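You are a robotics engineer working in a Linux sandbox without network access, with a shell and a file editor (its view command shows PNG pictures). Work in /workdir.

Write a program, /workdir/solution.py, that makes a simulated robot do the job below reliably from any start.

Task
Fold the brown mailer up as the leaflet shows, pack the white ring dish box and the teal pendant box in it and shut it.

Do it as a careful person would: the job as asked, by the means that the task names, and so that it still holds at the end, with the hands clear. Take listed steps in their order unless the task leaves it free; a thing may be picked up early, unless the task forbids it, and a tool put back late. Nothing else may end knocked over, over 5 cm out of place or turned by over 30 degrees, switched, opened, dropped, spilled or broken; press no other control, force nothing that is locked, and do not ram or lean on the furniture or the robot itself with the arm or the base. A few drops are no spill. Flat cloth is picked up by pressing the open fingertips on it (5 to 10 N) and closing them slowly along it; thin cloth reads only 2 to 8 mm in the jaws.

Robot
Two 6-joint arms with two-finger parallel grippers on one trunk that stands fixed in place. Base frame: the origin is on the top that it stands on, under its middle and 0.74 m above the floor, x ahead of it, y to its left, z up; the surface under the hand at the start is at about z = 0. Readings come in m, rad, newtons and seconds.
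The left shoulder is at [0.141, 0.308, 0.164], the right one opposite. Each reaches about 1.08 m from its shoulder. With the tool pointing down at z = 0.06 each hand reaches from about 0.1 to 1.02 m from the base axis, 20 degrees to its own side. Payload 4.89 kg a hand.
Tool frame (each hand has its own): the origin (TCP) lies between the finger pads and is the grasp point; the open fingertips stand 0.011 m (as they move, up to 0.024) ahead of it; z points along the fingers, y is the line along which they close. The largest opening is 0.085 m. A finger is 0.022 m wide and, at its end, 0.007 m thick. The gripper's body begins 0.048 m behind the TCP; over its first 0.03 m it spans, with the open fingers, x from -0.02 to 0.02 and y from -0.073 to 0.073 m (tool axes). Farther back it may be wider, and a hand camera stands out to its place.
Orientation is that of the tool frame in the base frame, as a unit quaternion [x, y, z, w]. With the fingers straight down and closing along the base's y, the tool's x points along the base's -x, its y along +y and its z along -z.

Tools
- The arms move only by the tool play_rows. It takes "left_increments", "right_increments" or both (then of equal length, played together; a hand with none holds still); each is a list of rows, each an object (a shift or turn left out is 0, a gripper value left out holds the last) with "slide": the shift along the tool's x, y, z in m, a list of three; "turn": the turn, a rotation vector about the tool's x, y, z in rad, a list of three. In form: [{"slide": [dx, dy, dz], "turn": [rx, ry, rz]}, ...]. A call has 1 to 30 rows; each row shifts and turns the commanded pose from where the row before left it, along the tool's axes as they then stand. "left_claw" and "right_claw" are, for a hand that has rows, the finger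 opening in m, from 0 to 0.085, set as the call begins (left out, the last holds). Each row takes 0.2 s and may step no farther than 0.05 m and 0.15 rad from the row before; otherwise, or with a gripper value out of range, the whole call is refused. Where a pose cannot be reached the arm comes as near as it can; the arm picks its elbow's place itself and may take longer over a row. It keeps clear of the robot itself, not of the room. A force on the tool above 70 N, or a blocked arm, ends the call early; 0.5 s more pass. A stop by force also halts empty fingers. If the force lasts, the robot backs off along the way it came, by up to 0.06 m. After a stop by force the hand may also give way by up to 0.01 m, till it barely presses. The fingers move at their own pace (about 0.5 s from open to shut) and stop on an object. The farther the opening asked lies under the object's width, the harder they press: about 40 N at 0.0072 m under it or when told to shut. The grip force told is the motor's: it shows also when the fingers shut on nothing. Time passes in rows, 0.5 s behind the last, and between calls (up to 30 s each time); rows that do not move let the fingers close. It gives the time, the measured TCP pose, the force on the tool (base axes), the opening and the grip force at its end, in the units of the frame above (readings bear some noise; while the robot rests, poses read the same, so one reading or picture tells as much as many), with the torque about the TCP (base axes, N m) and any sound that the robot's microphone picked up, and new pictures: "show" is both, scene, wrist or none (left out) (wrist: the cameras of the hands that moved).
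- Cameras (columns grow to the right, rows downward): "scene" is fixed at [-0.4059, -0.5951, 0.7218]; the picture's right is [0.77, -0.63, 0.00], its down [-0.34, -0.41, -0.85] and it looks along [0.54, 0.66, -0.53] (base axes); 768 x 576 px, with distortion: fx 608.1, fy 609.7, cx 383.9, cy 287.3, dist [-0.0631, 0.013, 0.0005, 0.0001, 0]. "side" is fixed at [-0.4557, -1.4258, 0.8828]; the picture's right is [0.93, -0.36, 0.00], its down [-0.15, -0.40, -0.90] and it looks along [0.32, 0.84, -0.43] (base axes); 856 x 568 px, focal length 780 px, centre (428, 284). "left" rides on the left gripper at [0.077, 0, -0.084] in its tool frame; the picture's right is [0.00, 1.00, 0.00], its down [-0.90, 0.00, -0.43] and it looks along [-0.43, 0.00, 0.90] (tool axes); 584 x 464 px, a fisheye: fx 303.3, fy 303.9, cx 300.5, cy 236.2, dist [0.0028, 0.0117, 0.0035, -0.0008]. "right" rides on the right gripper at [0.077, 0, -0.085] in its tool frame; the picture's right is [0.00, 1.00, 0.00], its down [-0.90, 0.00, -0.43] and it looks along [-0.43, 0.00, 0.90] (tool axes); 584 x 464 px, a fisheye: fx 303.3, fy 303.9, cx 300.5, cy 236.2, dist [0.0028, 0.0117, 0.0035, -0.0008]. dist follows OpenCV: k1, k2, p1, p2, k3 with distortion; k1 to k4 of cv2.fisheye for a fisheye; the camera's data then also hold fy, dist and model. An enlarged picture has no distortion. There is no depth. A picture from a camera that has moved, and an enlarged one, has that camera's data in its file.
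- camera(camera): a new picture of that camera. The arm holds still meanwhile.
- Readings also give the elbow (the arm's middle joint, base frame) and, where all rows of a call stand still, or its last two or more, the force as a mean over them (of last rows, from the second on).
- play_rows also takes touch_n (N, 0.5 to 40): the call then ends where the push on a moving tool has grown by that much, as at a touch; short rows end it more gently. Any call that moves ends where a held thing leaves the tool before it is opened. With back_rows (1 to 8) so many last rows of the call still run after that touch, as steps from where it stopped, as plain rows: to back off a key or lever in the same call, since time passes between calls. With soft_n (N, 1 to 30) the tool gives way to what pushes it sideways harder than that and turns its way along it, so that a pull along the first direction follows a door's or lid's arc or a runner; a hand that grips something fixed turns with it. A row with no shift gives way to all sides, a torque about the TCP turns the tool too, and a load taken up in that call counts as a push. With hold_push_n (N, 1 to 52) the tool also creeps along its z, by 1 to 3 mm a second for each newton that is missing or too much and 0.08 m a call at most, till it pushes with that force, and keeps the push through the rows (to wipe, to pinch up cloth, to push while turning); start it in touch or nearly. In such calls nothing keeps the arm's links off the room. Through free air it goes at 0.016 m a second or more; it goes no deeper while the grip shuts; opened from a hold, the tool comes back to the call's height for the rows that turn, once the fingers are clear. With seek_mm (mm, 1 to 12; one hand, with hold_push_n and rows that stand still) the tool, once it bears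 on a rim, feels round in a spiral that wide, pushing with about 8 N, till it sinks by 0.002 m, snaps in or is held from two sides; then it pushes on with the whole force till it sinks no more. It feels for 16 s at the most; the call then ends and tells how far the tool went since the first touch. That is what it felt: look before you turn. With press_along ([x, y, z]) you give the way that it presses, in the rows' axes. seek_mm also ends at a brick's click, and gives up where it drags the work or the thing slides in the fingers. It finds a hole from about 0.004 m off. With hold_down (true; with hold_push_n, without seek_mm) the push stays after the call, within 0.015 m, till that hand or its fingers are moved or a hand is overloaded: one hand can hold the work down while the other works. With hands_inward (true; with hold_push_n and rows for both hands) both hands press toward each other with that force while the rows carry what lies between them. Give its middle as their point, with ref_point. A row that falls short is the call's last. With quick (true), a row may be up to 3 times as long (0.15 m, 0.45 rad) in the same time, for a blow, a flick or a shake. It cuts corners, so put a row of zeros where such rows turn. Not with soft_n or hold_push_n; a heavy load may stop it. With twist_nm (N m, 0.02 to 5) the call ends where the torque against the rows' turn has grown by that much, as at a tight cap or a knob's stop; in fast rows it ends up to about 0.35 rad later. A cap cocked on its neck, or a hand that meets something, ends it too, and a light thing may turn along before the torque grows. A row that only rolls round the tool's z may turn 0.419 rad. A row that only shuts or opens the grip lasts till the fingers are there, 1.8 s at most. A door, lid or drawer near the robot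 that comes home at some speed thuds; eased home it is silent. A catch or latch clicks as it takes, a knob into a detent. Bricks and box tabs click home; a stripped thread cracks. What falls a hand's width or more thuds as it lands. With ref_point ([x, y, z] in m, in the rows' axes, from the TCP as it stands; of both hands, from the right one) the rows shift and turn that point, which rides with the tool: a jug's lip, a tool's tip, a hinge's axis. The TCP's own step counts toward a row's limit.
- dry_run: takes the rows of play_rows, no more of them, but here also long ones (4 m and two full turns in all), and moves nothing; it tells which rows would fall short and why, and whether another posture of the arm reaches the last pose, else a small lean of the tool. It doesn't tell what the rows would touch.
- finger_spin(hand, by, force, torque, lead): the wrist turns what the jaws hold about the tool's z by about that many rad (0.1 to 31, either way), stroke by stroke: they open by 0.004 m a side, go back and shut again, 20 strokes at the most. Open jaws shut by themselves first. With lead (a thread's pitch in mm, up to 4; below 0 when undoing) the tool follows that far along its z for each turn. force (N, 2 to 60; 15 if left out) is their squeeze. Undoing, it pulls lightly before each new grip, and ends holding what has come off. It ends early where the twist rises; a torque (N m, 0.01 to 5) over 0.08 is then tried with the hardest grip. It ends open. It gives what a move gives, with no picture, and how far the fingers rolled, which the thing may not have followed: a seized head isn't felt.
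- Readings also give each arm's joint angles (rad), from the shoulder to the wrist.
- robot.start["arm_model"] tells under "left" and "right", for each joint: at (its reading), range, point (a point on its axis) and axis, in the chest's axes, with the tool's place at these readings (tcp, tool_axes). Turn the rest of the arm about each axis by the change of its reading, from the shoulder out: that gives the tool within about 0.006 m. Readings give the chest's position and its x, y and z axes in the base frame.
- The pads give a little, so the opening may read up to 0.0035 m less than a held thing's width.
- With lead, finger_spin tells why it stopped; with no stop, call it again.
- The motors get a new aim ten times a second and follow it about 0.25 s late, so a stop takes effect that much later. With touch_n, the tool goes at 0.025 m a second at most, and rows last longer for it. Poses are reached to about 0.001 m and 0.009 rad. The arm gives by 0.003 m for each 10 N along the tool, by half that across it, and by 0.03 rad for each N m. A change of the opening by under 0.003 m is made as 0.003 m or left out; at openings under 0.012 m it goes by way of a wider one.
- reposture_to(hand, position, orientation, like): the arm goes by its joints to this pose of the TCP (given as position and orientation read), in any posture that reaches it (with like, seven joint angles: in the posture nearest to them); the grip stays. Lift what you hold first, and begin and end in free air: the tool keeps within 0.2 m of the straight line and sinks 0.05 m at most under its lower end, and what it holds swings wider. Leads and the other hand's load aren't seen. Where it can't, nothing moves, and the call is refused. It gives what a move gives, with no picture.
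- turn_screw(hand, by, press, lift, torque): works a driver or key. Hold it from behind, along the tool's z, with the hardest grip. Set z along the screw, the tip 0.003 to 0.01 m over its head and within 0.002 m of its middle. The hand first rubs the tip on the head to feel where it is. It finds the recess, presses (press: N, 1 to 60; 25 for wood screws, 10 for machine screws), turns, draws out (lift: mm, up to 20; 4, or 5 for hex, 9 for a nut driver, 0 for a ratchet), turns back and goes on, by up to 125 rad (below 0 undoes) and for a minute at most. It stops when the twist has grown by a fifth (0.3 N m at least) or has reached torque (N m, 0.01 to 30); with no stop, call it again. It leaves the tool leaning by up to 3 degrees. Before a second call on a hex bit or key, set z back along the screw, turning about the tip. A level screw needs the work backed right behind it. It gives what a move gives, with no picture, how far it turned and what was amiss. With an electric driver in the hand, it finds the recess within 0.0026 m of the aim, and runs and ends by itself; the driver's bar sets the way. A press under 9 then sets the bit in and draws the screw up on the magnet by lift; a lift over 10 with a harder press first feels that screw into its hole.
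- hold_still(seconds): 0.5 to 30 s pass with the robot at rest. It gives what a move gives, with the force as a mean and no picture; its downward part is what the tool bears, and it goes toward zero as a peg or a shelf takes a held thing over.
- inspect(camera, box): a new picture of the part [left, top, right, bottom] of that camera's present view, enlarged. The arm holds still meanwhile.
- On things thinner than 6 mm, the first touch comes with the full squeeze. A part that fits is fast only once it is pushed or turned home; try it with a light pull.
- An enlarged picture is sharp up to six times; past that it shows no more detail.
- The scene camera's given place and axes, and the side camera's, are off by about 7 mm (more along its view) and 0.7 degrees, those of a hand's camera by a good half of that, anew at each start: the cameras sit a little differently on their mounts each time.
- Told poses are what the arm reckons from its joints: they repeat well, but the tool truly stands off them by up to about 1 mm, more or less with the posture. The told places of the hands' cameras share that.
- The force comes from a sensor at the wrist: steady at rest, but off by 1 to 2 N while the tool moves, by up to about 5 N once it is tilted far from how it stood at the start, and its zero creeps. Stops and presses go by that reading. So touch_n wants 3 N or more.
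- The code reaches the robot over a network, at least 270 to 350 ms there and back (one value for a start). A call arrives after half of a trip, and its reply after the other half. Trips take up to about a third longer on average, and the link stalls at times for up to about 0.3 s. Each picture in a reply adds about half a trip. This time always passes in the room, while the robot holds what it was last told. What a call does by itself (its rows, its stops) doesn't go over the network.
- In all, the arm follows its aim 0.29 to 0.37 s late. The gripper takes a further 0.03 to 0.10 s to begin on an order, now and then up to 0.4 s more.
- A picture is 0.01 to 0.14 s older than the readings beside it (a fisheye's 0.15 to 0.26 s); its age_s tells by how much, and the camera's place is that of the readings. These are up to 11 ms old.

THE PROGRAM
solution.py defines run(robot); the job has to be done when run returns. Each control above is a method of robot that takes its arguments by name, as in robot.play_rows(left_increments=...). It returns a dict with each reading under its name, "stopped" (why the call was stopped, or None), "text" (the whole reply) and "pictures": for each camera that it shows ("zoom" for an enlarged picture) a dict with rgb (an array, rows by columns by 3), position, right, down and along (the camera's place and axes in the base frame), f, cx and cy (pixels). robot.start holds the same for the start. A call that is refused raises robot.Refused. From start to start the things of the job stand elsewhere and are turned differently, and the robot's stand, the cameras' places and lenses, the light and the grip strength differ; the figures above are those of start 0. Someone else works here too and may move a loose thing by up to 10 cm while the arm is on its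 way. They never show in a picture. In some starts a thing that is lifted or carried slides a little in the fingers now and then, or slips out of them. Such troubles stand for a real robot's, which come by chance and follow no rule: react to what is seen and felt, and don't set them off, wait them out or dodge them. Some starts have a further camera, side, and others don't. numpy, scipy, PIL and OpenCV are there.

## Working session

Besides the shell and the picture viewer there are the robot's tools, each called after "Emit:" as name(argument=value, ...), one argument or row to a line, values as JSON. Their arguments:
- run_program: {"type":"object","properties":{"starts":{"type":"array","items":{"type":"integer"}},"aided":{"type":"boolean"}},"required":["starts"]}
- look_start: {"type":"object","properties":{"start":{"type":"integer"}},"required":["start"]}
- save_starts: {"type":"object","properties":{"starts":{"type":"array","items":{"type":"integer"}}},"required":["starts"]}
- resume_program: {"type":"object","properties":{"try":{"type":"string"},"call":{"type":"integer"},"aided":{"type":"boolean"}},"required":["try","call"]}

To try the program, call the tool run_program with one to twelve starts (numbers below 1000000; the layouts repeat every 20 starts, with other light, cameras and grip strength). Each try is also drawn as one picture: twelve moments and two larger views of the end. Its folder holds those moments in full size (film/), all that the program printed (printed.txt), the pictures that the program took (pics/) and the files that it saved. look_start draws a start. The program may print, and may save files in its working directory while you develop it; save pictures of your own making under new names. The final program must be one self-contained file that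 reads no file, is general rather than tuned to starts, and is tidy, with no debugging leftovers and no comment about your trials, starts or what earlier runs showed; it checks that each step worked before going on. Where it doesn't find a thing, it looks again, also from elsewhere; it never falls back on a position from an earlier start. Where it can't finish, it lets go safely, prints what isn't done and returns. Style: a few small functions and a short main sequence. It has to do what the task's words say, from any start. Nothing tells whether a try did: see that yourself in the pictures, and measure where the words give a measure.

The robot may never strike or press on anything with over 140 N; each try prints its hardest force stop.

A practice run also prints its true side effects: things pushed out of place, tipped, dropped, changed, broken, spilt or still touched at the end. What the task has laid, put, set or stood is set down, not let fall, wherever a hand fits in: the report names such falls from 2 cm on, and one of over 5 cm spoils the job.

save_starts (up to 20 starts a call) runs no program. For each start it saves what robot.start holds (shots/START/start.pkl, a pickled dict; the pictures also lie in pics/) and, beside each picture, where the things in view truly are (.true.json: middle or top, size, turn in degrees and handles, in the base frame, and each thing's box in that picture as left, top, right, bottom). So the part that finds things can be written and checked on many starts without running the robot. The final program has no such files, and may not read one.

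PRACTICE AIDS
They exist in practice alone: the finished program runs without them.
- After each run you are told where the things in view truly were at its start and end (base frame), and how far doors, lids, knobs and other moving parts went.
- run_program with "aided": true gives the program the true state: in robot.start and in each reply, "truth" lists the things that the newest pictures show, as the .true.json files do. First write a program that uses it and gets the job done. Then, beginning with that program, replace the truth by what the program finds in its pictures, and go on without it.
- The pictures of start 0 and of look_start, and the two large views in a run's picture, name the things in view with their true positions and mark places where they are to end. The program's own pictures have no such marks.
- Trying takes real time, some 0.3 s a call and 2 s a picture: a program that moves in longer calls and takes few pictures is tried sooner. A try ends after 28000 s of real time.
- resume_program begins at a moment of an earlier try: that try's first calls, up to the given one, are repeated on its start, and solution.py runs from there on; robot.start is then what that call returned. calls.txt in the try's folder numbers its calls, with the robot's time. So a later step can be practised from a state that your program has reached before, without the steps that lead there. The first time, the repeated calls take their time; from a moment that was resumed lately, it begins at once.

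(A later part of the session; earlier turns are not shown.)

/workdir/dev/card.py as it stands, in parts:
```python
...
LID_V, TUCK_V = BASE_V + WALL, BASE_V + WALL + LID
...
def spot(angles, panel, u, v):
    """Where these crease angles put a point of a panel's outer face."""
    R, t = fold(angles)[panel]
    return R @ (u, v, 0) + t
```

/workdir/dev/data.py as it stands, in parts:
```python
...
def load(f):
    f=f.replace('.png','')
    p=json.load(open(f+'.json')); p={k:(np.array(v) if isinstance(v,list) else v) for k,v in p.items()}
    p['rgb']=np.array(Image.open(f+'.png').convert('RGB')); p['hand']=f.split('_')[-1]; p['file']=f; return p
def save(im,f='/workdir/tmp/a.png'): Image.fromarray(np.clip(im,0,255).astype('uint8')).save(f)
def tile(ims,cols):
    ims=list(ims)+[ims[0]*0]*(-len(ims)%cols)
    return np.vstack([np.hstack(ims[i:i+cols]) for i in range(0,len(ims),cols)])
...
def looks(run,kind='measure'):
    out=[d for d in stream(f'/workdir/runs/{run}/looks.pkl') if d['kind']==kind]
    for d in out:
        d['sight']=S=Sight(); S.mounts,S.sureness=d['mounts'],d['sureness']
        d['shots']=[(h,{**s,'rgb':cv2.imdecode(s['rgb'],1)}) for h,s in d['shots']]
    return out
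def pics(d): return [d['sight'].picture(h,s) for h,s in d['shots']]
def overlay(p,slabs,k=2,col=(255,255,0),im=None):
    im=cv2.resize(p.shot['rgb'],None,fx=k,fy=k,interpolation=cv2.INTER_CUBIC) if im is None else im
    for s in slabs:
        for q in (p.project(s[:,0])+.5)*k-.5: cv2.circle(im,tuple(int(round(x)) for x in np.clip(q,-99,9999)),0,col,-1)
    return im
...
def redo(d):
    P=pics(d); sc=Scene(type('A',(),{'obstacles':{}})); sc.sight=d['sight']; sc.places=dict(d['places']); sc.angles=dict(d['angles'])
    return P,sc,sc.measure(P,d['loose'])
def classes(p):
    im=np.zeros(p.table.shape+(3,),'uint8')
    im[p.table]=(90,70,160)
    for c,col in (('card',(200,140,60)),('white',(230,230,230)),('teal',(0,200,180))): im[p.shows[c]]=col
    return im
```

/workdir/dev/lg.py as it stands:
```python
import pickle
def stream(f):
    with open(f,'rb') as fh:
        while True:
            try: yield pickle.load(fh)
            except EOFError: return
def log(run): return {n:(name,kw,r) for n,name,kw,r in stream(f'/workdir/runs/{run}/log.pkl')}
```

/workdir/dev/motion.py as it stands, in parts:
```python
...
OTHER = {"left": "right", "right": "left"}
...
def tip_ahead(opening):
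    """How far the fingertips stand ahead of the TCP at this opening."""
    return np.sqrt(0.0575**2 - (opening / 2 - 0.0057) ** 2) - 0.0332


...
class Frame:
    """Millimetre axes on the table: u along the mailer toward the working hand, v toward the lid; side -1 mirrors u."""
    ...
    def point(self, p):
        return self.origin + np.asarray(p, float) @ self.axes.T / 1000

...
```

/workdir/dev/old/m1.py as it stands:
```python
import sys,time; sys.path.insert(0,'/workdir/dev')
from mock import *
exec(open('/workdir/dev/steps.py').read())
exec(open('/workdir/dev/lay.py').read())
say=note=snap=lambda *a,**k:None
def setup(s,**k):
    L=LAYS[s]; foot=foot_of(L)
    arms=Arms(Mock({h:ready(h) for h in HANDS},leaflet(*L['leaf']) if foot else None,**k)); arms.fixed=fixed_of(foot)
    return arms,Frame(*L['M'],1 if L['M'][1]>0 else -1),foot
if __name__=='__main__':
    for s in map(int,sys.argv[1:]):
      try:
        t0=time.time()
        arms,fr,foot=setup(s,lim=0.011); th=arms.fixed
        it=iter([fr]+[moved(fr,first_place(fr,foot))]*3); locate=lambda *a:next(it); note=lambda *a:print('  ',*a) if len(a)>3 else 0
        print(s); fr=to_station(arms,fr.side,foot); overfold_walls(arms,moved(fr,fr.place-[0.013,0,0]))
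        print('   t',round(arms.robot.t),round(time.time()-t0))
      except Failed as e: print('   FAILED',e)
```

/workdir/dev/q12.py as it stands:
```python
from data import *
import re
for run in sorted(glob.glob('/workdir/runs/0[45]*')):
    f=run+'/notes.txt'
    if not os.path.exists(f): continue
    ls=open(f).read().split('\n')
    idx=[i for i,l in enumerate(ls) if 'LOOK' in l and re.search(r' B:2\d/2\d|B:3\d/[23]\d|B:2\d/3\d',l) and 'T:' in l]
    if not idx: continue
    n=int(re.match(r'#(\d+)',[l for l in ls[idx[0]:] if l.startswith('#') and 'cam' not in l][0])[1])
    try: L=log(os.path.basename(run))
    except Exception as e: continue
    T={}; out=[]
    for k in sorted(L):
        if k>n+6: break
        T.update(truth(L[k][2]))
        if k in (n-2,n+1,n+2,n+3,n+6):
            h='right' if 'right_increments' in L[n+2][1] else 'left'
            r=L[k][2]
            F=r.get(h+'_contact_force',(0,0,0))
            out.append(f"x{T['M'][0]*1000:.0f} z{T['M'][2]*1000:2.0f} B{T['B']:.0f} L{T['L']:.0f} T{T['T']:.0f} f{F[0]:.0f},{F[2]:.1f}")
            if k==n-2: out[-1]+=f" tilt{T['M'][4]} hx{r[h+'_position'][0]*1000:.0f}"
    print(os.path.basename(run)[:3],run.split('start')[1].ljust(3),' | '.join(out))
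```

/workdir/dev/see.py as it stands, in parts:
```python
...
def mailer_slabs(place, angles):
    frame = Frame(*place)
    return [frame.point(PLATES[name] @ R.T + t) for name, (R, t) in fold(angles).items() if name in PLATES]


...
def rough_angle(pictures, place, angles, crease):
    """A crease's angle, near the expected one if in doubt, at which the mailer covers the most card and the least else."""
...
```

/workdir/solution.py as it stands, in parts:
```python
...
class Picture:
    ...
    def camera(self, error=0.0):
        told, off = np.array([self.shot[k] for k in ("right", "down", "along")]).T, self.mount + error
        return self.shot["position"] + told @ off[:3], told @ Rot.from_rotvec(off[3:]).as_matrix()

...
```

```bash
cd /workdir/dev && sed -i "s/    T={}; out=\[\]/    if n+6 not in L or '04'<run[14:17]<'045': continue\n    T={}; out=[]/" q12.py && OMP_NUM_THREADS=1 python q12.py | cut -c1-170
```

```text
045 40  x196 z15 B28 L2 T47 f0,0.1 tilt14 hx366 | x201 z19 B44 L4 T43 f-3,-4.2 | x201 z 8 B102 L6 T-10 f2,-1.4 | x201 z19 B47 L3 T40 f-5,-4.6 | x201 z 3 B48 L1 T17 f0,0.0
045 47  x207 z15 B28 L2 T47 f1,-0.3 tilt15 hx375 | x210 z21 B44 L4 T43 f-3,-4.5 | x210 z 9 B102 L6 T-10 f2,-0.5 | x210 z21 B47 L3 T41 f-5,-4.6 | x210 z 3 B45 L1 T17 f0,0.
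045 55  x208 z15 B28 L2 T47 f1,0.7 tilt15 hx375 | x209 z23 B44 L4 T43 f-3,-4.3 | x208 z11 B101 L6 T-9 f3,-0.5 | x208 z23 B47 L3 T40 f-5,-5.0 | x209 z 3 B45 L1 T18 f0,0.0
045 56  x207 z15 B28 L2 T47 f-1,-0.1 tilt14 hx375 | x211 z20 B45 L4 T42 f-3,-4.4 | x211 z10 B102 L6 T-10 f0,-1.1 | x211 z20 B47 L3 T40 f-6,-4.5 | x211 z 3 B46 L1 T16 f0,0
046 61  x207 z15 B28 L2 T48 f0,0.0 tilt14 hx377 | x211 z18 B44 L4 T43 f-2,-3.7 | x211 z 6 B102 L6 T-9 f1,-1.6 | x211 z18 B47 L3 T40 f-5,-5.1 | x211 z 2 B45 L1 T18 f0,0.0
046 62  x207 z14 B28 L2 T48 f-0,0.9 tilt14 hx377 | x210 z19 B44 L4 T43 f-4,-3.4 | x210 z 6 B101 L6 T-9 f1,-0.6 | x210 z20 B46 L3 T41 f-5,-3.2 | x210 z 2 B45 L1 T18 f0,0.0
046 63  x206 z15 B28 L2 T47 f0,0.5 tilt14 hx375 | x210 z19 B44 L4 T43 f-3,-4.7 | x210 z 7 B102 L6 T-9 f2,-0.9 | x210 z19 B47 L3 T41 f-4,-4.3 | x210 z 2 B45 L1 T18 f0,0.0
046 64  x206 z15 B28 L2 T48 f-0,0.3 tilt14 hx375 | x211 z19 B44 L4 T43 f-3,-4.2 | x211 z 8 B102 L6 T-9 f1,-0.6 | x211 z19 B47 L3 T40 f-5,-3.9 | x211 z 2 B45 L1 T17 f0,0.0
046 66  x205 z15 B27 L2 T48 f-0,-0.1 tilt14 hx375 | x207 z21 B43 L3 T44 f-4,-4.5 | x207 z 6 B100 L6 T-8 f2,0.2 | x207 z21 B45 L3 T42 f-5,-4.4 | x207 z 3 B44 L1 T19 f0,0.0
046 67  x205 z15 B27 L2 T48 f0,-0.3 tilt14 hx375 | x209 z19 B44 L4 T43 f-3,-4.2 | x209 z 7 B101 L6 T-9 f1,-0.4 | x209 z20 B47 L3 T41 f-5,-4.3 | x209 z 2 B45 L1 T18 f0,0.0
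046 68  x207 z16 B28 L2 T47 f0,-0.3 tilt14 hx376 | x211 z20 B44 L4 T42 f-3,-4.8 | x211 z 9 B102 L6 T-10 f1,-1.8 | x211 z20 B47 L3 T40 f-6,-5.4 | x211 z 3 B45 L1 T16 f0,0.
046 69  x205 z15 B28 L2 T48 f-0,-0.2 tilt14 hx375 | x210 z19 B44 L4 T43 f-3,-4.7 | x210 z 7 B102 L6 T-9 f2,-1.2 | x210 z19 B47 L3 T40 f-5,-4.1 | x210 z 2 B45 L1 T18 f0,0.
046 71  x205 z15 B27 L2 T47 f-0,0.1 tilt15 hx374 | x209 z21 B44 L4 T43 f-4,-4.7 | x209 z 9 B102 L6 T-10 f1,-0.7 | x209 z21 B47 L3 T41 f-5,-4.3 | x209 z 3 B45 L1 T17 f0,0.
046 72  x208 z16 B27 L2 T46 f-0,0.1 tilt15 hx375 | x211 z21 B45 L4 T42 f-3,-5.0 | x211 z11 B102 L6 T-10 f1,-1.4 | x211 z21 B48 L3 T39 f-6,-5.6 | x211 z 3 B45 L1 T17 f0,0.
046 73  x206 z15 B27 L2 T48 f0,-0.8 tilt14 hx375 | x212 z19 B44 L4 T42 f-3,-4.3 | x212 z 9 B102 L6 T-10 f2,-1.6 | x212 z20 B47 L3 T40 f-5,-4.8 | x212 z 2 B45 L1 T17 f0,0.
046 74  x207 z15 B27 L2 T47 f-1,0.3 tilt15 hx376 | x213 z19 B45 L4 T42 f-3,-4.0 | x213 z 9 B103 L6 T-10 f2,-0.9 | x213 z19 B48 L3 T39 f-5,-4.0 | x213 z 2 B46 L1 T16 f0,0.
047 61  x206 z15 B28 L2 T48 f0,-0.5 tilt14 hx375 | x210 z18 B44 L4 T43 f-3,-4.8 | x210 z 7 B102 L6 T-10 f2,-1.3 | x210 z19 B47 L3 T40 f-4,-4.1 | x210 z 2 B45 L1 T18 f0,0.
047 66  x206 z15 B28 L2 T47 f0,0.0 tilt14 hx376 | x207 z21 B43 L3 T44 f-4,-5.1 | x207 z 7 B100 L6 T-8 f1,1.2 | x207 z22 B45 L3 T42 f-6,-4.5 | x207 z 3 B44 L1 T18 f0,0.0
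047 69  x207 z15 B28 L2 T47 f-0,-0.6 tilt14 hx376 | x210 z21 B44 L4 T43 f-4,-4.7 | x210 z 8 B101 L6 T-9 f1,-0.3 | x210 z21 B46 L3 T41 f-5,-4.7 | x210 z 3 B44 L1 T18 f0,0.
047 75  x208 z15 B28 L2 T47 f0,0.7 tilt14 hx376 | x212 z19 B45 L4 T42 f-2,-4.1 | x212 z 9 B102 L6 T-10 f2,-0.6 | x212 z20 B47 L3 T39 f-5,-4.3 | x212 z 2 B45 L1 T18 f0,0.0
047 77  x205 z15 B27 L2 T47 f0,-0.2 tilt14 hx375 | x210 z19 B44 L4 T43 f-3,-4.5 | x210 z 8 B102 L6 T-10 f2,-1.5 | x210 z20 B47 L3 T41 f-5,-4.8 | x211 z 3 B45 L1 T17 f0,0.
049 81  x205 z14 B28 L2 T47 f1,0.0 tilt14 hx374 | x208 z18 B44 L4 T43 f-3,-4.4 | x208 z 6 B102 L6 T-9 f2,-0.5 | x208 z19 B47 L3 T40 f-5,-4.6 | x208 z 2 B45 L1 T18 f0,0.0
049 85  x206 z15 B28 L2 T47 f1,-0.4 tilt14 hx375 | x211 z18 B45 L4 T42 f-2,-3.5 | x211 z 9 B102 L6 T-10 f3,-1.4 | x211 z20 B47 L3 T40 f-5,-4.0 | x211 z 2 B45 L1 T17 f0,0.
049 86  x206 z15 B28 L2 T48 f0,-0.1 tilt14 hx376 | x210 z18 B44 L4 T43 f-3,-4.3 | x210 z 6 B101 L6 T-9 f2,-0.6 | x210 z18 B47 L3 T40 f-4,-4.3 | x210 z 2 B45 L1 T18 f0,0.0
049 88  x204 z15 B28 L2 T48 f-0,-0.6 tilt14 hx375 | x210 z18 B44 L4 T43 f-3,-4.2 | x210 z 7 B102 L6 T-10 f1,-0.9 | x210 z19 B47 L3 T41 f-5,-5.2 | x210 z 2 B45 L1 T17 f0,0
049 90  x206 z15 B27 L2 T47 f0,0.3 tilt15 hx376 | x210 z20 B44 L4 T43 f-3,-4.0 | x210 z10 B102 L6 T-10 f2,-1.3 | x210 z21 B47 L3 T41 f-5,-4.5 | x210 z 3 B45 L1 T17 f0,0.0
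049 93  x205 z15 B27 L2 T48 f0,-0.3 tilt14 hx375 | x210 z19 B44 L4 T43 f-3,-3.8 | x210 z 8 B102 L6 T-10 f2,-0.4 | x210 z20 B47 L3 T41 f-4,-3.9 | x210 z 3 B45 L1 T17 f0,0.
049 96  x204 z15 B27 L2 T48 f0,-0.4 tilt15 hx375 | x209 z19 B44 L4 T43 f-3,-4.7 | x209 z 7 B102 L6 T-10 f3,-1.6 | x209 z19 B47 L3 T40 f-5,-5.3 | x209 z 2 B45 L1 T17 f0,0.
049 98  x207 z15 B28 L2 T47 f0,-0.4 tilt14 hx376 | x211 z19 B44 L4 T43 f-3,-4.0 | x211 z 8 B102 L6 T-10 f2,-1.3 | x211 z20 B47 L3 T40 f-4,-3.7 | x211 z 3 B46 L1 T17 f0,0.
049 99  x207 z15 B28 L2 T48 f0,-0.1 tilt15 hx375 | x211 z19 B45 L4 T42 f-3,-4.2 | x211 z 9 B102 L6 T-10 f2,-1.0 | x211 z20 B47 L3 T40 f-5,-4.3 | x212 z 2 B45 L1 T17 f0,0.
050 100 x191 z14 B28 L2 T48 f0,0.5 tilt14 hx361 | x195 z19 B44 L4 T43 f-3,-4.1 | x195 z 7 B102 L6 T-9 f2,-0.6 | x195 z20 B46 L3 T41 f-4,-4.0 | x195 z 3 B47 L1 T18 f0,0.0
050 102 x204 z14 B28 L2 T48 f1,-0.1 tilt14 hx375 | x205 z21 B43 L3 T44 f-3,-5.2 | x205 z 6 B100 L6 T-8 f2,-0.4 | x205 z22 B45 L2 T41 f-6,-4.7 | x205 z 3 B44 L1 T20 f0,0.0
050 104 x204 z15 B28 L2 T48 f-0,-0.3 tilt14 hx374 | x209 z19 B44 L4 T43 f-3,-4.6 | x209 z 7 B102 L6 T-9 f2,-0.2 | x209 z19 B47 L3 T40 f-6,-4.1 | x209 z 2 B45 L1 T17 f0,0.
050 107 x204 z15 B27 L2 T48 f0,-0.7 tilt14 hx374 | x210 z18 B44 L4 T42 f-2,-4.6 | x210 z 8 B102 L6 T-10 f2,-0.8 | x210 z19 B47 L3 T40 f-4,-4.6 | x210 z 2 B45 L1 T18 f0,0.
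050 109 x206 z15 B28 L2 T47 f0,1.6 tilt14 hx376 | x210 z20 B44 L4 T43 f-2,-2.7 | x210 z 7 B102 L6 T-9 f2,0.1 | x210 z21 B46 L3 T41 f-4,-3.1 | x210 z 3 B45 L1 T18 f0,0.0
050 110 x206 z15 B28 L2 T47 f-0,-0.3 tilt14 hx376 | x212 z18 B45 L4 T42 f-3,-4.6 | x212 z 8 B102 L6 T-10 f1,-2.0 | x212 z18 B47 L3 T40 f-5,-4.5 | x212 z 2 B45 L1 T18 f0,0
050 112 x206 z16 B28 L2 T46 f-0,0.2 tilt15 hx374 | x210 z20 B45 L4 T42 f-3,-4.6 | x210 z11 B102 L6 T-10 f2,-1.3 | x210 z22 B48 L3 T39 f-5,-4.6 | x210 z 3 B45 L1 T17 f0,0.
050 116 x205 z15 B28 L2 T47 f0,-0.2 tilt14 hx375 | x206 z22 B43 L3 T44 f-3,-5.2 | x206 z 8 B100 L6 T-9 f2,1.7 | x206 z22 B45 L3 T42 f-5,-4.7 | x206 z 4 B44 L1 T18 f0,0.0
050 118 x203 z16 B27 L2 T47 f-0,0.0 tilt15 hx373 | x207 z20 B44 L4 T42 f-4,-4.8 | x207 z10 B102 L6 T-10 f2,-1.1 | x207 z20 B47 L3 T39 f-5,-3.5 | x207 z 3 B45 L1 T17 f0,0.
050 119 x206 z15 B28 L2 T47 f1,-0.1 tilt14 hx375 | x211 z19 B45 L4 T42 f-2,-4.4 | x211 z 9 B102 L6 T-10 f2,-1.2 | x211 z19 B48 L3 T39 f-5,-4.6 | x211 z 2 B45 L1 T17 f0,0.
051 101 x207 z15 B27 L2 T48 f-1,-0.4 tilt15 hx376 | x212 z20 B44 L4 T43 f-3,-4.1 | x212 z 9 B102 L6 T-10 f2,-1.6 | x212 z19 B47 L3 T40 f-4,-4.0 | x212 z 2 B45 L1 T17 f0,0
051 103 x207 z14 B28 L2 T48 f0,-0.6 tilt14 hx376 | x211 z18 B44 L4 T43 f-3,-4.9 | x211 z 7 B102 L6 T-9 f2,-2.1 | x211 z19 B47 L3 T41 f-4,-4.7 | x211 z 2 B45 L1 T18 f0,0.0
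051 105 x204 z15 B28 L2 T48 f0,0.0 tilt14 hx374 | x209 z18 B44 L4 T42 f-3,-3.9 | x209 z 7 B102 L6 T-10 f2,-1.0 | x209 z19 B47 L3 T40 f-4,-4.1 | x209 z 2 B46 L1 T17 f0,0.0
051 106 x206 z15 B28 L2 T48 f-1,-0.5 tilt14 hx377 | x207 z22 B43 L3 T44 f-5,-6.1 | x207 z 6 B100 L6 T-8 f-0,1.1 | x207 z22 B45 L3 T42 f-6,-5.7 | x207 z 3 B44 L1 T18 f0,0.
051 108 x205 z15 B27 L2 T47 f-0,-0.2 tilt14 hx376 | x210 z19 B44 L4 T43 f-3,-4.5 | x210 z 8 B102 L6 T-10 f2,-0.1 | x210 z19 B47 L3 T40 f-5,-3.9 | x210 z 3 B45 L1 T17 f0,0
051 111 x204 z15 B28 L2 T47 f0,0.5 tilt14 hx374 | x210 z19 B44 L4 T43 f-2,-3.6 | x210 z 7 B102 L6 T-10 f2,-0.4 | x210 z18 B47 L3 T40 f-4,-3.4 | x210 z 2 B46 L1 T17 f0,0.0
051 113 x205 z15 B27 L2 T48 f-0,-1.3 tilt14 hx375 | x210 z19 B44 L4 T43 f-3,-4.5 | x210 z 8 B102 L6 T-10 f1,-1.8 | x211 z19 B47 L3 T40 f-4,-4.3 | x211 z 2 B45 L1 T18 f0,0
051 114 x206 z16 B27 L2 T47 f0,-0.3 tilt15 hx374 | x210 z20 B45 L4 T42 f-3,-3.8 | x210 z10 B102 L6 T-10 f2,-0.6 | x210 z21 B48 L3 T40 f-4,-4.4 | x210 z 3 B46 L1 T17 f0,0.
051 115 x206 z15 B28 L2 T47 f0,-0.4 tilt14 hx375 | x209 z19 B44 L4 T42 f-2,-4.2 | x209 z 7 B102 L6 T-10 f2,-0.3 | x209 z19 B47 L3 T40 f-5,-4.8 | x210 z 2 B45 L1 T18 f0,0.
051 117 x205 z15 B28 L2 T48 f1,-0.5 tilt14 hx376 | x210 z18 B44 L4 T43 f-3,-4.1 | x210 z 7 B102 L6 T-10 f2,-0.7 | x210 z19 B47 L3 T41 f-4,-4.3 | x210 z 2 B45 L1 T18 f0,0.
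051 120 x196 z15 B28 L2 T47 f0,0.0 tilt14 hx366 | x201 z18 B44 L4 T43 f-2,-4.0 | x201 z 8 B102 L6 T-10 f2,-1.2 | x201 z19 B47 L3 T40 f-5,-4.2 | x202 z 2 B48 L1 T18 f0,0.0
051 124 x205 z15 B28 L2 T48 f0,0.0 tilt14 hx375 | x210 z18 B44 L4 T43 f-3,-4.2 | x210 z 8 B102 L6 T-10 f2,-1.2 | x210 z19 B47 L3 T40 f-5,-4.3 | x210 z 2 B45 L1 T17 f0,0.0
054 151 x205 z14 B28 L2 T48 f0,1.1 tilt14 hx376 | x210 z18 B44 L4 T43 f-2,-3.8 | x210 z 7 B102 L6 T-10 f1,0.3 | x210 z19 B47 L3 T41 f-5,-3.2 | x210 z 2 B46 L1 T17 f0,0.0
```

```bash
cd /workdir && cat > tmp/peek.py <<'E'
import numpy as np
def run(robot):
    r=robot.start
    for h in ("left","right"): print(h,np.round(r[h+"_position"],4),np.round(r[h+"_contact_force"]),r[h+"_grip_width"],r[h+"_gripper_force"])
    print(r["stopped"], r.get("heard"))
    T=list(r.get("truth") or [])
    for c in ("scene",):
        T+=robot.camera(camera=c).get("truth") or []
    d={t["name"].replace("brown mailer ",""):(t.get("now"),t.get("centre"),t.get("tilt")) for t in T}
    print({k:d.get(k) for k in ("brown mailer","back wall","tuck flap")})
E
cp tmp/peek.py solution.py
```

```text
(no output)
```

Emit:
resume_program(
  try="053_start151",
  call=101,
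  aided=true,
)

```text
start 151: the program ran to its end; ended at 239 s after 1 calls; force stops 0; side effects: parcel flap is still touched; picture: runs/057_start151/film.png
truly, at the start (base frame, m): brown mailer middle [0.062, 0.203, 0.002], turned -81.0 degrees; white ring dish box middle [0.254, -0.11, 0.01], turned -175.0 degrees; brown mailer inside top [0.066, 0.204, 0.003], turned -81.0 degrees; teal pendant box middle [0.198, -0.328, 0.009], turned 79.0 degrees; mailer leaflet middle [0.496, 0.142, 0.133], turned -75.0 degrees; brown mailer tuck flap middle [0.302, 0.242, 0.002], turned to -0.0 degrees (shut 90.0, open 0.0)
truly, at the end (base frame, m): brown mailer middle [0.116, 0.165, 0.014], turned -118.0 degrees; white ring dish box middle [0.484, -0.16, 0.01], turned -90.0 degrees; brown mailer inside top [0.119, 0.163, 0.017], turned -118.0 degrees; teal pendant box middle [0.339, -0.399, 0.009], turned 90.0 degrees; brown mailer tuck flap middle [0.264, 0.085, 0.168], turned to 45.7 degrees (shut 90.0, open 0.0); brown mailer lid middle [0.233, 0.102, 0.104], turned to 2.9 degrees (shut 90.0, open 0.0); brown mailer left lid wing middle [0.28, 0.19, 0.105], turned to 1.0 degrees (shut 90.0, open 0.0); brown mailer right lid wing middle [0.185, 0.014, 0.104], turned to 0.4 degrees (shut 90.0, open 0.0); brown mailer back wall middle [0.181, 0.13, 0.047], turned to 29.2 degrees (shut 90.0, open 0.0); brown mailer left back ear middle [0.231, 0.225, 0.047], turned to 1.3 degrees (shut 90.0, open 0.0); brown mailer right back ear middle [0.129, 0.035, 0.046], turned to 0.2 degrees (shut 90.0, open 0.0); mailer leaflet middle [0.496, 0.142, 0.133], turned -75.0 degrees; brown mailer left outer wall middle [0.173, 0.27, 0.015], turned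 to 0.2 degrees (shut 90.0, open 0.0); brown mailer left wall top middle [0.189, 0.3, 0.015], turned to -0.0 degrees (shut 90.0, open 0.0); brown mailer right outer wall middle [0.06, 0.06, 0.014], turned to 0.5 degrees (shut 90.0, open 0.0); brown mailer left inner wall middle [0.205, 0.33, 0.015], turned to 0.0 degrees (shut 90.0, open 0.0)
truly, parts that move: brown mailer tuck flap turns from 90 (shut) to 0 (open) degrees: -0 at the start, -0.1 to 83.4 on the way, 45.7 at the end; brown mailer right lid wing turns from 90 (shut) to 0 (open) degrees: 0 at the start, 0 to 0.4 on the way, 0.4 at the end; brown mailer lid turns from 90 (shut) to 0 (open) degrees: -0 at the start, -0.1 to 6.7 on the way, 2.9 at the end; brown mailer right back ear turns from 90 (shut) to 0 (open) degrees: 0 at the start, 0 to 0.2 on the way, 0.2 at the end; brown mailer back wall turns from 90 (shut) to 0 (open) degrees: -0 at the start, -0.1 to 53.6 on the way, 29.2 at the end; brown mailer left lid wing turns from 90 (shut) to 0 (open) degrees: 0 at the start, 0 to 1.1 on the way, 1 at the end; brown mailer right outer wall turns from 90 (shut) to 0 (open) degrees: -0 at the start, -0 to 0.5 on the way, 0.5 at the end; brown mailer right wall top turns from 90 (shut) to 0 (open) degrees: 0 at the start, 0 to 0 on the way, -0 at the end
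left [0.1417 0.83   0.3303] [ 1. -0. -1.] 0.0 33.9
right [0.2793 0.1151 0.191 ] [-0. -0.  0.] 0.0027 36.8
None None
{'brown mailer': (None, [0.116, 0.165, 0.014], 13), 'back wall': (29.2, [0.181, 0.13, 0.047], None), 'tuck flap': (45.7, [0.264, 0.085, 0.168], None)}
```

```bash
cd /workdir && ./mk -f; cd dev && cat > q13.py <<'E'
from data import *
from multiprocessing import Pool
def one(run):
    try: D=[d for d in looks(run) if 'base' in d['loose'] and d['angles'].get('base',0)>10]
    except Exception as e: return None
    if not D: return None
    d=D[0]; P,sc,ok=redo(d); w=OTHER[P[0].hand]; (p,R),_=d['hands'][w]
    tip=p+R[:,2]*tip_ahead(0); c=Frame(*sc.places['card']).point(spot(sc.angles,'lid',0,TUCK_V))
    T=d['T']; A={'base':T['M'][4],'back':T['B'],'lid':T['L']}; ct=Frame(T['M'][0],T['M'][1],T['M'][3]).point(spot(A,'lid',0,TUCK_V))
    return run,ok,np.round(1000*(tip-c)[[0,2]],1),np.round(1000*(tip-ct)[[0,2]],1),[round(sc.angles[k],1) for k in ('base','back','lid','tuck')]
runs=[os.path.basename(r) for r in sorted(glob.glob('/workdir/runs/0[45]*')) if os.path.exists(r+'/looks.pkl') and r[14:17]>='046']
with Pool(os.cpu_count()) as p: out=[o for o in p.map(one,runs) if o]
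z=np.array([o[2] for o in out]); print(len(z),z.mean(0),z.std(0),z.min(0),z.max(0)); z=np.array([o[3] for o in out]); print(z.mean(0),z.std(0))
for o in sorted(out,key=lambda o:o[2][1])[::6]: print(*o)
d=[d for d in looks('054_start151') if 'base' in d['loose'] and d['angles'].get('base',0)>10][0]
d['shots']=[('left',load('/workdir/runs/053_start151/pics/132_left'))]
P,sc,ok=redo(d); c=Frame(*sc.places['card']).point(spot(sc.angles,'lid',0,TUCK_V)); print(ok,sc.places['card'],sc.angles,1000*(0.1895-tip_ahead(0)-c[2]))
E
OMP_NUM_THREADS=1 python q13.py
```

```text
50 [-1.982 27.026] [3.982 5.349] [-29.   22.6] [ 0.8 63.6]
[ 0.086 27.256] [0.791 1.556]
046_start72 True [-1.8 22.6] [-0.6 23.7] [np.float64(16.0), np.float64(26.4), np.float64(1.8), np.float64(47.2)]
046_start68 True [-3.5 25.4] [-1.5 28.2] [np.float64(16.1), np.float64(25.8), np.float64(0.4), np.float64(48.0)]
046_start74 True [-0.3 25.7] [ 0.7 25.6] [np.float64(15.4), np.float64(26.8), np.float64(1.9), np.float64(46.1)]
051_start113 True [-3.1 26.1] [-1.  28.7] [np.float64(15.4), np.float64(25.8), np.float64(2.1), np.float64(46.9)]
047_start69 True [-1.7 26.4] [-0.7 27.8] [np.float64(15.0), np.float64(26.3), np.float64(2.4), np.float64(46.7)]
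050_start100 True [-1.5 26.6] [ 0.1 28.6] [np.float64(14.8), np.float64(27.1), np.float64(2.1), np.float64(45.3)]
050_start109 True [-3.  27.1] [ 0.1 27.5] [np.float64(14.5), np.float64(27.0), np.float64(2.0), np.float64(45.3)]
051_start124 True [-1.4 27.4] [-0.2 29. ] [np.float64(14.9), np.float64(26.5), np.float64(2.1), np.float64(46.0)]
046_start66 True [-0.8 29. ] [-0.4 29.9] [np.float64(14.2), np.float64(27.8), np.float64(1.2), np.float64(47.8)]
True [  0.199  -0.117 -89.795] {'front': np.float64(46.0390318302271), 'tuck': np.float64(46.65885125176828), 'back': np.float64(27.11300008400095), 'base': np.float64(11.01604253109741), 'lid': np.float64(1.8260474812450418)} 41.451871329088796
```

```bash
cd /workdir/dev && sed -i 's/\[::6\]: print/[-3:]: print/' q13.py && OMP_NUM_THREADS=1 python q13.py | sed -n 3,5p; cat m1.py | head -80; cat mock.py | head -150
```

```text
051_start117 True [-1.  28.1] [ 1.  28.5] [np.float64(15.3), np.float64(25.6), np.float64(1.6), np.float64(50.2)]
046_start66 True [-0.8 29. ] [-0.4 29.9] [np.float64(14.2), np.float64(27.8), np.float64(1.2), np.float64(47.8)]
047_start72 True [-29.   63.6] [ 1.  22.5] [np.float64(15.6), np.float64(7.7), np.float64(4.6), np.float64(46.0)]
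"""Whole job without physics, with a scene that is always as expected."""
import sys,time; sys.path.insert(0,'/workdir/dev')
from mock import *
for f in ('see','scene','steps'): exec(compile(open(f'/workdir/dev/{f}.py').read(),f,'exec'))
exec(open('/workdir/dev/old/lay.py').read().split('def layout')[0])
for k,v in {7:(-0.244,-0.068,100),10:(-0.208,-0.312,88),13:(-0.196,-0.164,96),8:(-0.2,-0.2,90),17:(-0.2,-0.2,90)}.items(): LAYS[k]['leaf']=v
EDGE={0:.576,1:.624,5:.68,7:-.434,10:-.385,12:.62,13:-.388,15:.628,19:.68}
_route,_grow=route,grow; CNT=[0]
def grow(*a): CNT[0]+=1; return _grow(*a)
def route(*a):
    import traceback
    CNT[0]=0; w=_route(*a)
    if CNT[0]>150 or len(w or [])>16: print('   route',CNT[0]//2,'iters',a[3],a[4],len(w or []),'poses',[f.name for f in traceback.extract_stack()][-4:-2])
    return w
_drag=Arms.drag
def drag(self,hand,poses):
    nook=mirrored(OTHER[hand],-0.02,0.17,0.14,60); r=min(self.room(**{hand:(p,0.05),OTHER[hand]:(nook,0)}) for p in poses)
    _drag(self,hand,poses); print('   drag: nook room',round(1000*r),OTHER[hand],'went to',self.aim[OTHER[hand]][0])
Arms.drag=drag
def setup(s,**k):
    L=LAYS[s]; arms=Arms(Mock({h:resting(h) for h in HANDS},leaflet(*L['leaf']),**k)); sc=Scene(arms)
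    sc.places={'card':np.array(L['M']),'white':np.array(L['white']),'teal':np.array(L['teal'])}; sc.side=1 if L['M'][1]>0 else -1
    e=EDGE.get(s,L['leaf'][0]+np.sign(L['leaf'][0])*0.165); X,Y=GRID[...,0]*np.sign(e),GRID[...,1]*sc.side
    T=np.float32((X<abs(e))&(X>abs(e)-.75)&(Y>-.485)&(Y<.83)&~footprint(leaflet_slabs(L['leaf'])))
    g=globals(); g['likeliest']=lambda *a:(L['leaf'],1); g['plan_view']=lambda *a:T; g['match']=lambda *a:1; sc.holds=lambda *a:True
    sc.chart([]); sc.shoot=lambda *h:list(h); sc.measure=lambda *a:True; sc.look=lambda h,e=(),**k:sc.expect(e) or True
    def find(c,hs,*a):
        if arms.robot.drop: sc.places[c]=arms.robot.drop; arms.robot.drop=None; sc.places[c]=np.array(sc.places[c])
        return True
    sc.find=find; arms.robot.drop=None
    def width(h):
        import traceback; fs=traceback.extract_stack(limit=3); w=arms.robot.w[h]
        return h in arms.loads and BOXES[arms.loads[h]][1]/1000 or {'pinch_flap':.003,'seat_tabs':.009}.get(fs[-2].name,w)
    arms.width=width; arms.push=lambda *a:None
    def force(h):
        f=sys._getframe(1); return f.f_locals['out']*10 if f.f_code.co_name=='lift_edge' else np.zeros(3)
    arms.force=force
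    play=arms.robot.play_rows
    def pr(**k):
        for h in HANDS:
            if 0.07<k.get(h+'_claw',0)<0.076 and .043<arms.robot.w[h]<.047:
                p,R=arms.robot.P[h]; q=p+R[:,2]*tip_ahead(.053); arms.robot.drop=(q[0],q[1],heading_and_lean(R)[0]); print('   park',h,np.round(arms.robot.drop,3),np.round(heading_and_lean(R)[1]))
        return play(**k)
    arms.robot.play_rows=pr
    return arms,sc
if __name__=='__main__':
    n=len(STEPS)
    if sys.argv[1][0]=='-': n=-int(sys.argv.pop(1))
    for s in map(int,sys.argv[1:]):
        t0=time.time(); arms,sc=setup(s,lim=0.008); print(s)
        try:
            for st in STEPS[1:n]: st(arms,sc)
            let_go(arms,.26)
        except Failed as e:
            import traceback; print('   FAILED',e,[f"{f.name}:{f.lineno}" for f in traceback.extract_tb(e.__traceback__)][1:])
        print('   t',round(arms.robot.t),'calls',arms.robot.n,'cpu',round(time.time()-t0),flush=True)
"""Offline clearance model."""
import numpy as np, cv2, pickle
from scipy.spatial import cKDTree
from scipy.spatial.distance import cdist
from PIL import Image
exec(open('/workdir/dev/motion.py').read())
exec(open('/workdir/dev/card.py').read())
exec(open('/workdir/dev/room.py').read())
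np.set_printoptions(precision=3, suppress=True, linewidth=200)
Z=np.array([0,0,1.])
def arm_points(hand,p,R):
    s=1 if hand=='right' else -1
    b=np.r_[ARM_BASE[hand],0.164]
    W=p-0.242*R[:,2]; d=(W-b)[:2]; r=np.hypot(*d)
    az=bearing(d)-s*np.degrees(np.arcsin(min(1,0.134/r)))
    f=np.array([cos(az),sin(az),0]); n=s*np.array([-sin(az),cos(az),0])
    a=-s*np.cross(n,R[:,2]); a/=np.linalg.norm(a)
    V=W-0.1*a; U=V-0.127*n
    x,z=(U-b)@f,(U-b)[2]; D=np.hypot(x,z)
    e=np.arctan2(z,x)+np.arccos(np.clip((0.425**2+D*D-0.392**2)/(2*0.425*D),-1,1))
    E=b+0.425*(np.cos(e)*f+np.sin(e)*Z)
    q4=np.pi-np.arccos(np.clip((0.425**2+0.392**2-D*D)/(2*.425*.392),-1,1))
    q7=np.degrees(np.arctan2(R[:,1]@a,-R[:,0]@a))
    return dict(b=b,f=f,n=n,a=a,W=W,V=V,U=U,E=E,r=r,q7=q7,q4=q4,az=az,z=R[:,2])
def caps(hand,p,R):
    k=arm_points(hand,p,R); b,n,E,U,V,W,z,a=[k[x] for x in 'b n E U V W z a'.split()]
    return k,[('base',b-0.1*Z,b+0.02*Z,0.062),('shoulder',b+0.04*n,b+0.158*n,0.06),('upper',b+0.138*n,E+0.138*n,0.05),('elbow',E+0.027*n,E+0.147*n,0.058),
      ('fore',E+0.007*n,U,0.04),('w1',U-0.02*n,U+0.12*n,0.04),('w2',V-0.02*a,W,0.04),('w3',W-0.02*z,W+0.1*z,0.04)]
def spheres(cs):
    P=[];r=[];nm=[]
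    for name,a,b,rad in cs:
        n=max(2,int(np.linalg.norm(np.array(a)-b)/0.015)); P.append(np.linspace(a,b,n)); r+=[rad]*n; nm+=[name]*n
    return np.vstack(P),np.array(r),nm
def hull_pts(a,b,step=0.004):
    """lofted box between two rectangles (x0,x1,y0,y1,z)"""
    a,b=np.array(a,float)/1000,np.array(b,float)/1000; out=[]
    n=max(2,int(np.abs(a-b).max()/step)+1)
    for i,t in enumerate(np.linspace(0,1,n)):
        x0,x1,y0,y1,z=a+(b-a)*t
        xs=np.linspace(x0,x1,max(2,int(abs(x1-x0)/step)+1)); ys=np.linspace(y0,y1,max(2,int(abs(y1-y0)/step)+1))
        X,Y=np.meshgrid(xs,ys); m=np.ones(X.shape,bool)
        if 0<i<n-1: m[1:-1,1:-1]=False
        out.append(np.c_[X[m],Y[m],np.full(m.sum(),z)])
    return np.vstack(out)
_g={}
def gripper(w):
    w=round(w,3)
    if w in _g: return _g[w]
    t=tip_ahead(w)*1000; h=w*500
    th=np.arcsin(0.037/0.0575)-np.arcsin((w/2-0.0057)/0.0575)
    dy=30.6+31.5*np.cos(th)+3.75*np.sin(th); dz=54.9+31.5*np.sin(th)-3.75*np.cos(th)-138.6
    parts=[]
    for s in (1,-1):
        parts+=[('pad',hull_pts((-11,11,s*h,s*(h+7.5),t),(-11,11,s*h,s*(h+7.5),t-37.5),0.003)),
          ('follower',hull_pts((-7.5,7.5,s*(h+6),s*(h+12.5),t-6),(-13.5,13.5,s*(h+3),s*(h+31),t-50),0.003)),
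          ('coupler',hull_pts((-13.5,13.5,s*(h+20),s*(h+31),t-50),(-13.5,13.5,s*(dy-6),s*(dy+6.5),dz))),
          ('link',hull_pts((-19.5,19.5,s*(h+2),s*(h+13),t-55),(-19.5,19.5,s*7,s*19,-78))),
          ('driver',hull_pts((-13,13,s*(dy-6),s*(dy+6),dz),(-13,13,s*25,s*37,-90)))]
    parts+=[('body',hull_pts((-30,30,-37,37,-65),(-37.5,37.5,-37.5,37.5,-101),0.006)),
       ('cyl',np.array([[0.04*cos(a),0.04*sin(a),z] for a in range(0,360,10) for z in np.arange(-0.1,-0.3,-0.007)])),
       ('camera',hull_pts((65,98,-14,14,-84),(65,98,-14,14,-118),0.005)),('strut',hull_pts((70,80,-5,5,-105),(30,40,-5,5,-130),0.005)),
       ('back',hull_pts((-55,-30,-20,20,-84),(-55,-30,-20,20,-124),0.005))]
    _g[w]=np.vstack([p for _,p in parts]),np.array(sum([[n]*len(p) for n,p in parts],[]))
    return _g[w]
MPOLE=spheres([('pole',(0,0,0.1),(-0.17,0,0.9),0.02),('foot',(0,0,0.069),(0,0,0.07),0.052),('plate',(-0.1,0.02,0.09),(0.062,0.022,0.09),0.012),('plate',(-0.1,-0.02,0.09),(0.062,-0.022,0.09),0.012)])
def clear(poses,widths,leaf=None):
    out={};S={};G={}
    for h,(p,R) in poses.items():
        k,cs=caps(h,p,R); S[h]=spheres(cs); g,nm=gripper(widths[h]); G[h]=(p+g@R.T,np.zeros(len(g)),nm)
        out[h[0]+' reach']=(k['r']-0.19,''); out[h[0]+' q7']=((175-abs(k['q7']))/1000,''); out[h[0]+' elbow']=((2.785-k['q4'])*0.4,'')
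        d=dist(cat(G[h],spheres(cs[6:])),spheres(cs[:3])); out[h[0]+' self']=(d[0]-0.02,d[1])
        d=dist(cat(G[h],S[h]),MPOLE); out[h[0]+' pole']=(d[0]+0.005,d[1])
        if leaf is not None:
            P,r,nm=cat(G[h],S[h]); d=leaf.query(P,distance_upper_bound=0.1)[0]-r; i=d.argmin(); out[h[0]+' leaf']=(d[i],nm[i])
    if len(poses)==2:
        d,i=cKDTree(G['left'][0]).query(G['right'][0][::2],distance_upper_bound=0.04); j=d.argmin()
        out['arms']=min(dist(cat(G['left'],S['left']),S['right']),dist(S['left'],G['right']),(d[j],G['left'][2][min(i[j],len(G['left'][2])-1)]+'/'+G['right'][2][2*j]))
    return out
def cat(a,b): return np.vstack([a[0],b[0]]),np.r_[a[1],b[1]],list(a[2])+list(b[2])
def dist(a,b):
    D=cdist(a[0],b[0])-a[1][:,None]-b[1]; i,j=np.unravel_index(D.argmin(),D.shape); return D[i,j],a[2][i]+'/'+b[2][j]
def leaflet(cx,cy,yaw):
    a,t=np.meshgrid(np.linspace(-.21,.21,60),np.linspace(0,1,50))
    P=np.vstack([np.c_[a.ravel(),-0.0955+0.149*t.ravel(),0.266*t.ravel()],np.c_[a.ravel(),0.096-0.02*t.ravel(),0.266*t.ravel()]])
    return cKDTree(P@rot(z=yaw).T+[cx,cy,0])
def show(c,lim=0.04): return "  ".join(f"{k} {v[0]*1000:.0f} {v[1]}" for k,v in sorted(c.items(),key=lambda kv:kv[1][0]) if v[0]<lim)

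class Mock:
    """Plays rows without physics and prints the tightest clearances of each call."""
    class Refused(Exception): pass
    def __init__(self,poses,leaf=None,lim=0.02,verbose=True):
        self.P=dict(poses); self.w={h:OPEN for h in HANDS}; self.leaf=leaf; self.t=0; self.n=0; self.lim=lim; self.verbose=verbose; self.worst={}
        self.start=self.newest=self.read()
    def read(self):
        r=dict(stopped=None,t=round(self.t,1),text='',pictures={})
        for h,(p,R) in self.P.items():
            r.update({h+'_position':p,h+'_orientation':Rot.from_matrix(R).as_quat(),h+'_contact_force':[0,0,0],h+'_grip_width':self.w[h],h+'_gripper_force':20,'heard':'click'})
        return r
    def hold_still(self,seconds): self.t+=seconds+.4; return self.read()
    def camera(self,camera): return self.read()
    def play_rows(self,**k):
        import traceback
        rows={h:k[h+'_increments'] for h in HANDS if h+'_increments' in k}; worst={}
        for h in rows: self.w[h]=k.get(h+'_claw',self.w[h])
        n=len(next(iter(rows.values()))); self.t+=0.2*n+0.95; self.n+=1
        for i in range(n):
            for h in rows:
                p,R=self.P[h]; r=rows[h][i]; self.P[h]=(p+R@r['slide'],R@Rot.from_rotvec(r['turn']).as_matrix())
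            for key,v in clear(self.P,self.w,self.leaf).items():
                if key not in worst or v[0]<worst[key][0]: worst[key]=(v[0],f"{v[1]}@{i+1}/{n}")
        where=[f"{f.name}:{f.lineno}" for f in traceback.extract_stack() if f.name not in('<module>','go','move','play_rows','pr')]
        for key,v in worst.items():
            if key not in self.worst or v[0]<self.worst[key][0]: self.worst[key]=(v[0],v[1]+' '+where[-1])
        if self.verbose and show(worst,self.lim): print(f"  t={self.t:.0f}",'>'.join(where[-2:]),'|',show(worst,self.lim))
        return self.read()

_pp={}
for n,(par,out,cr,ol) in PANELS.items():
    ol=np.array(ol,'f'); g=np.array([(u,v) for u in np.arange(ol[:,0].min(),ol[:,0].max(),3.) for v in np.arange(ol[:,1].min(),ol[:,1].max(),3.) if cv2.pointPolygonTest(ol,(float(u),float(v)),False)>0])
    e=np.vstack([np.linspace(a,b,max(2,int(np.linalg.norm(a-b)/2))) for a,b in zip(ol,np.roll(ol,1,0))])
    g=np.vstack([g,e]); _pp[n]=np.c_[g,np.full(len(g),1.5)]
def card_pts(fr,ang):
    return {n:fr.point(_pp[n]@R.T+t) for n,(R,t) in fold(ang).items() if n in _pp}
def card_clear(fr,ang,hand,pose,w,lim=8,skip=()):
    g,nm=gripper(w); P=pose[0]+g@pose[1].T; T=cKDTree(P); S=spheres(caps(hand,*pose)[1]); out={}
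    for n,Q in card_pts(fr,ang).items():
        if n in skip: continue
        d,i=T.query(Q,distance_upper_bound=0.04); j=d.argmin(); best=(d[j]*1000-1.5,nm[min(i[j],len(nm)-1)],Q[j])
        D=cdist(Q[::7],S[0])-S[1]; a,b=np.unravel_index(D.argmin(),D.shape)
        if D[a,b]*1000-1.5<best[0] and Q[7*a][2]>0.004: best=(D[a,b]*1000-1.5,S[2][b],Q[7*a])
        if best[0]<lim: out[n]=(round(best[0],1),str(best[1]),np.round((best[2]-fr.origin)@fr.axes*1000).astype(int).tolist())
    return out
def draw(fr,ang,hands,f='/workdir/tmp/a.png',views=((0,0),(90,0),(0,90),(35,30)),sc=1.1,size=(620,520),ret=False):
    ims=[]
    P=[];C=[]
    for k,(n,Q) in enumerate(card_pts(fr,ang).items()): P.append(Q); C.append(np.tile([170+40*(k%3),130+25*(k%4),70+30*(k%2)],(len(Q),1)))
    for h,(pose,w) in hands.items():
        g=pose[0]+gripper(w)[0]@pose[1].T; P.append(g); C.append(np.tile([90,160,255] if h=='left' else [90,255,120],(len(g),1)))
    P=(np.vstack(P)-fr.origin)@fr.axes*1000; C=np.vstack(C)
    for az,el in views:
        r=np.array([cos(az),sin(az),0]); fw=np.array([-sin(az)*cos(el),cos(az)*cos(el),-sin(el)]); up=np.cross(r,fw)
        d=P@fw; o=np.argsort(-d); im=np.zeros((size[1],size[0],3),'uint8')
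        x=(size[0]/2+sc*P@r).astype(int); y=(size[1]*(0.92-0.42*sin(el))-sc*P@up).astype(int); sh=np.clip(0.8-d/500,0.35,1.1)
        for i in o: cv2.circle(im,(int(x[i]),int(y[i])),2,np.clip(C[i]*sh[i],0,255).tolist(),-1)
        ims.append(im)
    if ret: return ims
    Image.fromarray(np.vstack([np.hstack(ims[i:i+2]) for i in range(0,len(ims),2)])).save(f)
```

```bash
cd /workdir/dev && cat > q14.py <<'E'
from data import *
d=[d for d in looks('047_start72') if 'base' in d['loose'] and d['angles'].get('base',0)>10][0]
P=pics(d); A=dict(d['angles']); print(d['places']['card'],d['T']['M'],A)
for n in d['loose']: A[n]=rough_angle(P,d['places']['card'],A,n)
print(A)
im0=overlay(P[0],mailer_slabs(d['places']['card'],d['angles']),1)
P,sc,ok=redo(d)
save(tile([im0,overlay(P[0],mailer_slabs(sc.places['card'],sc.angles),1),classes(P[0])],3))
E
OMP_NUM_THREADS=1 python q14.py; grep -n "LOOK" ../runs/047_start72/notes.txt | tail -4
```

```text
[  0.209  -0.117 -90.   ] (0.208, -0.117, 0.015, -90.0, 15) {'front': np.float64(44.592461275440606), 'tuck': 46, 'back': 29, 'base': 14, 'lid': 3}
{'front': np.float64(44.592461275440606), 'tuck': 46, 'back': 4, 'base': 14, 'lid': 3}
246:   LOOK pack_box:1275 True [ 0.3 -0.5 -0.2] L:-2/-1
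251:   LOOK pack_box:1258 True [ 0.7 -0.5 -0.2]
266:   LOOK pack_box:1275 True [-0.7 -0.2  0.2] L:-2/-1
279:   LOOK tuck_lid:1313 True [-0.8 -0.4  0.1] B:89/91 L:92/92 T:88/88
```

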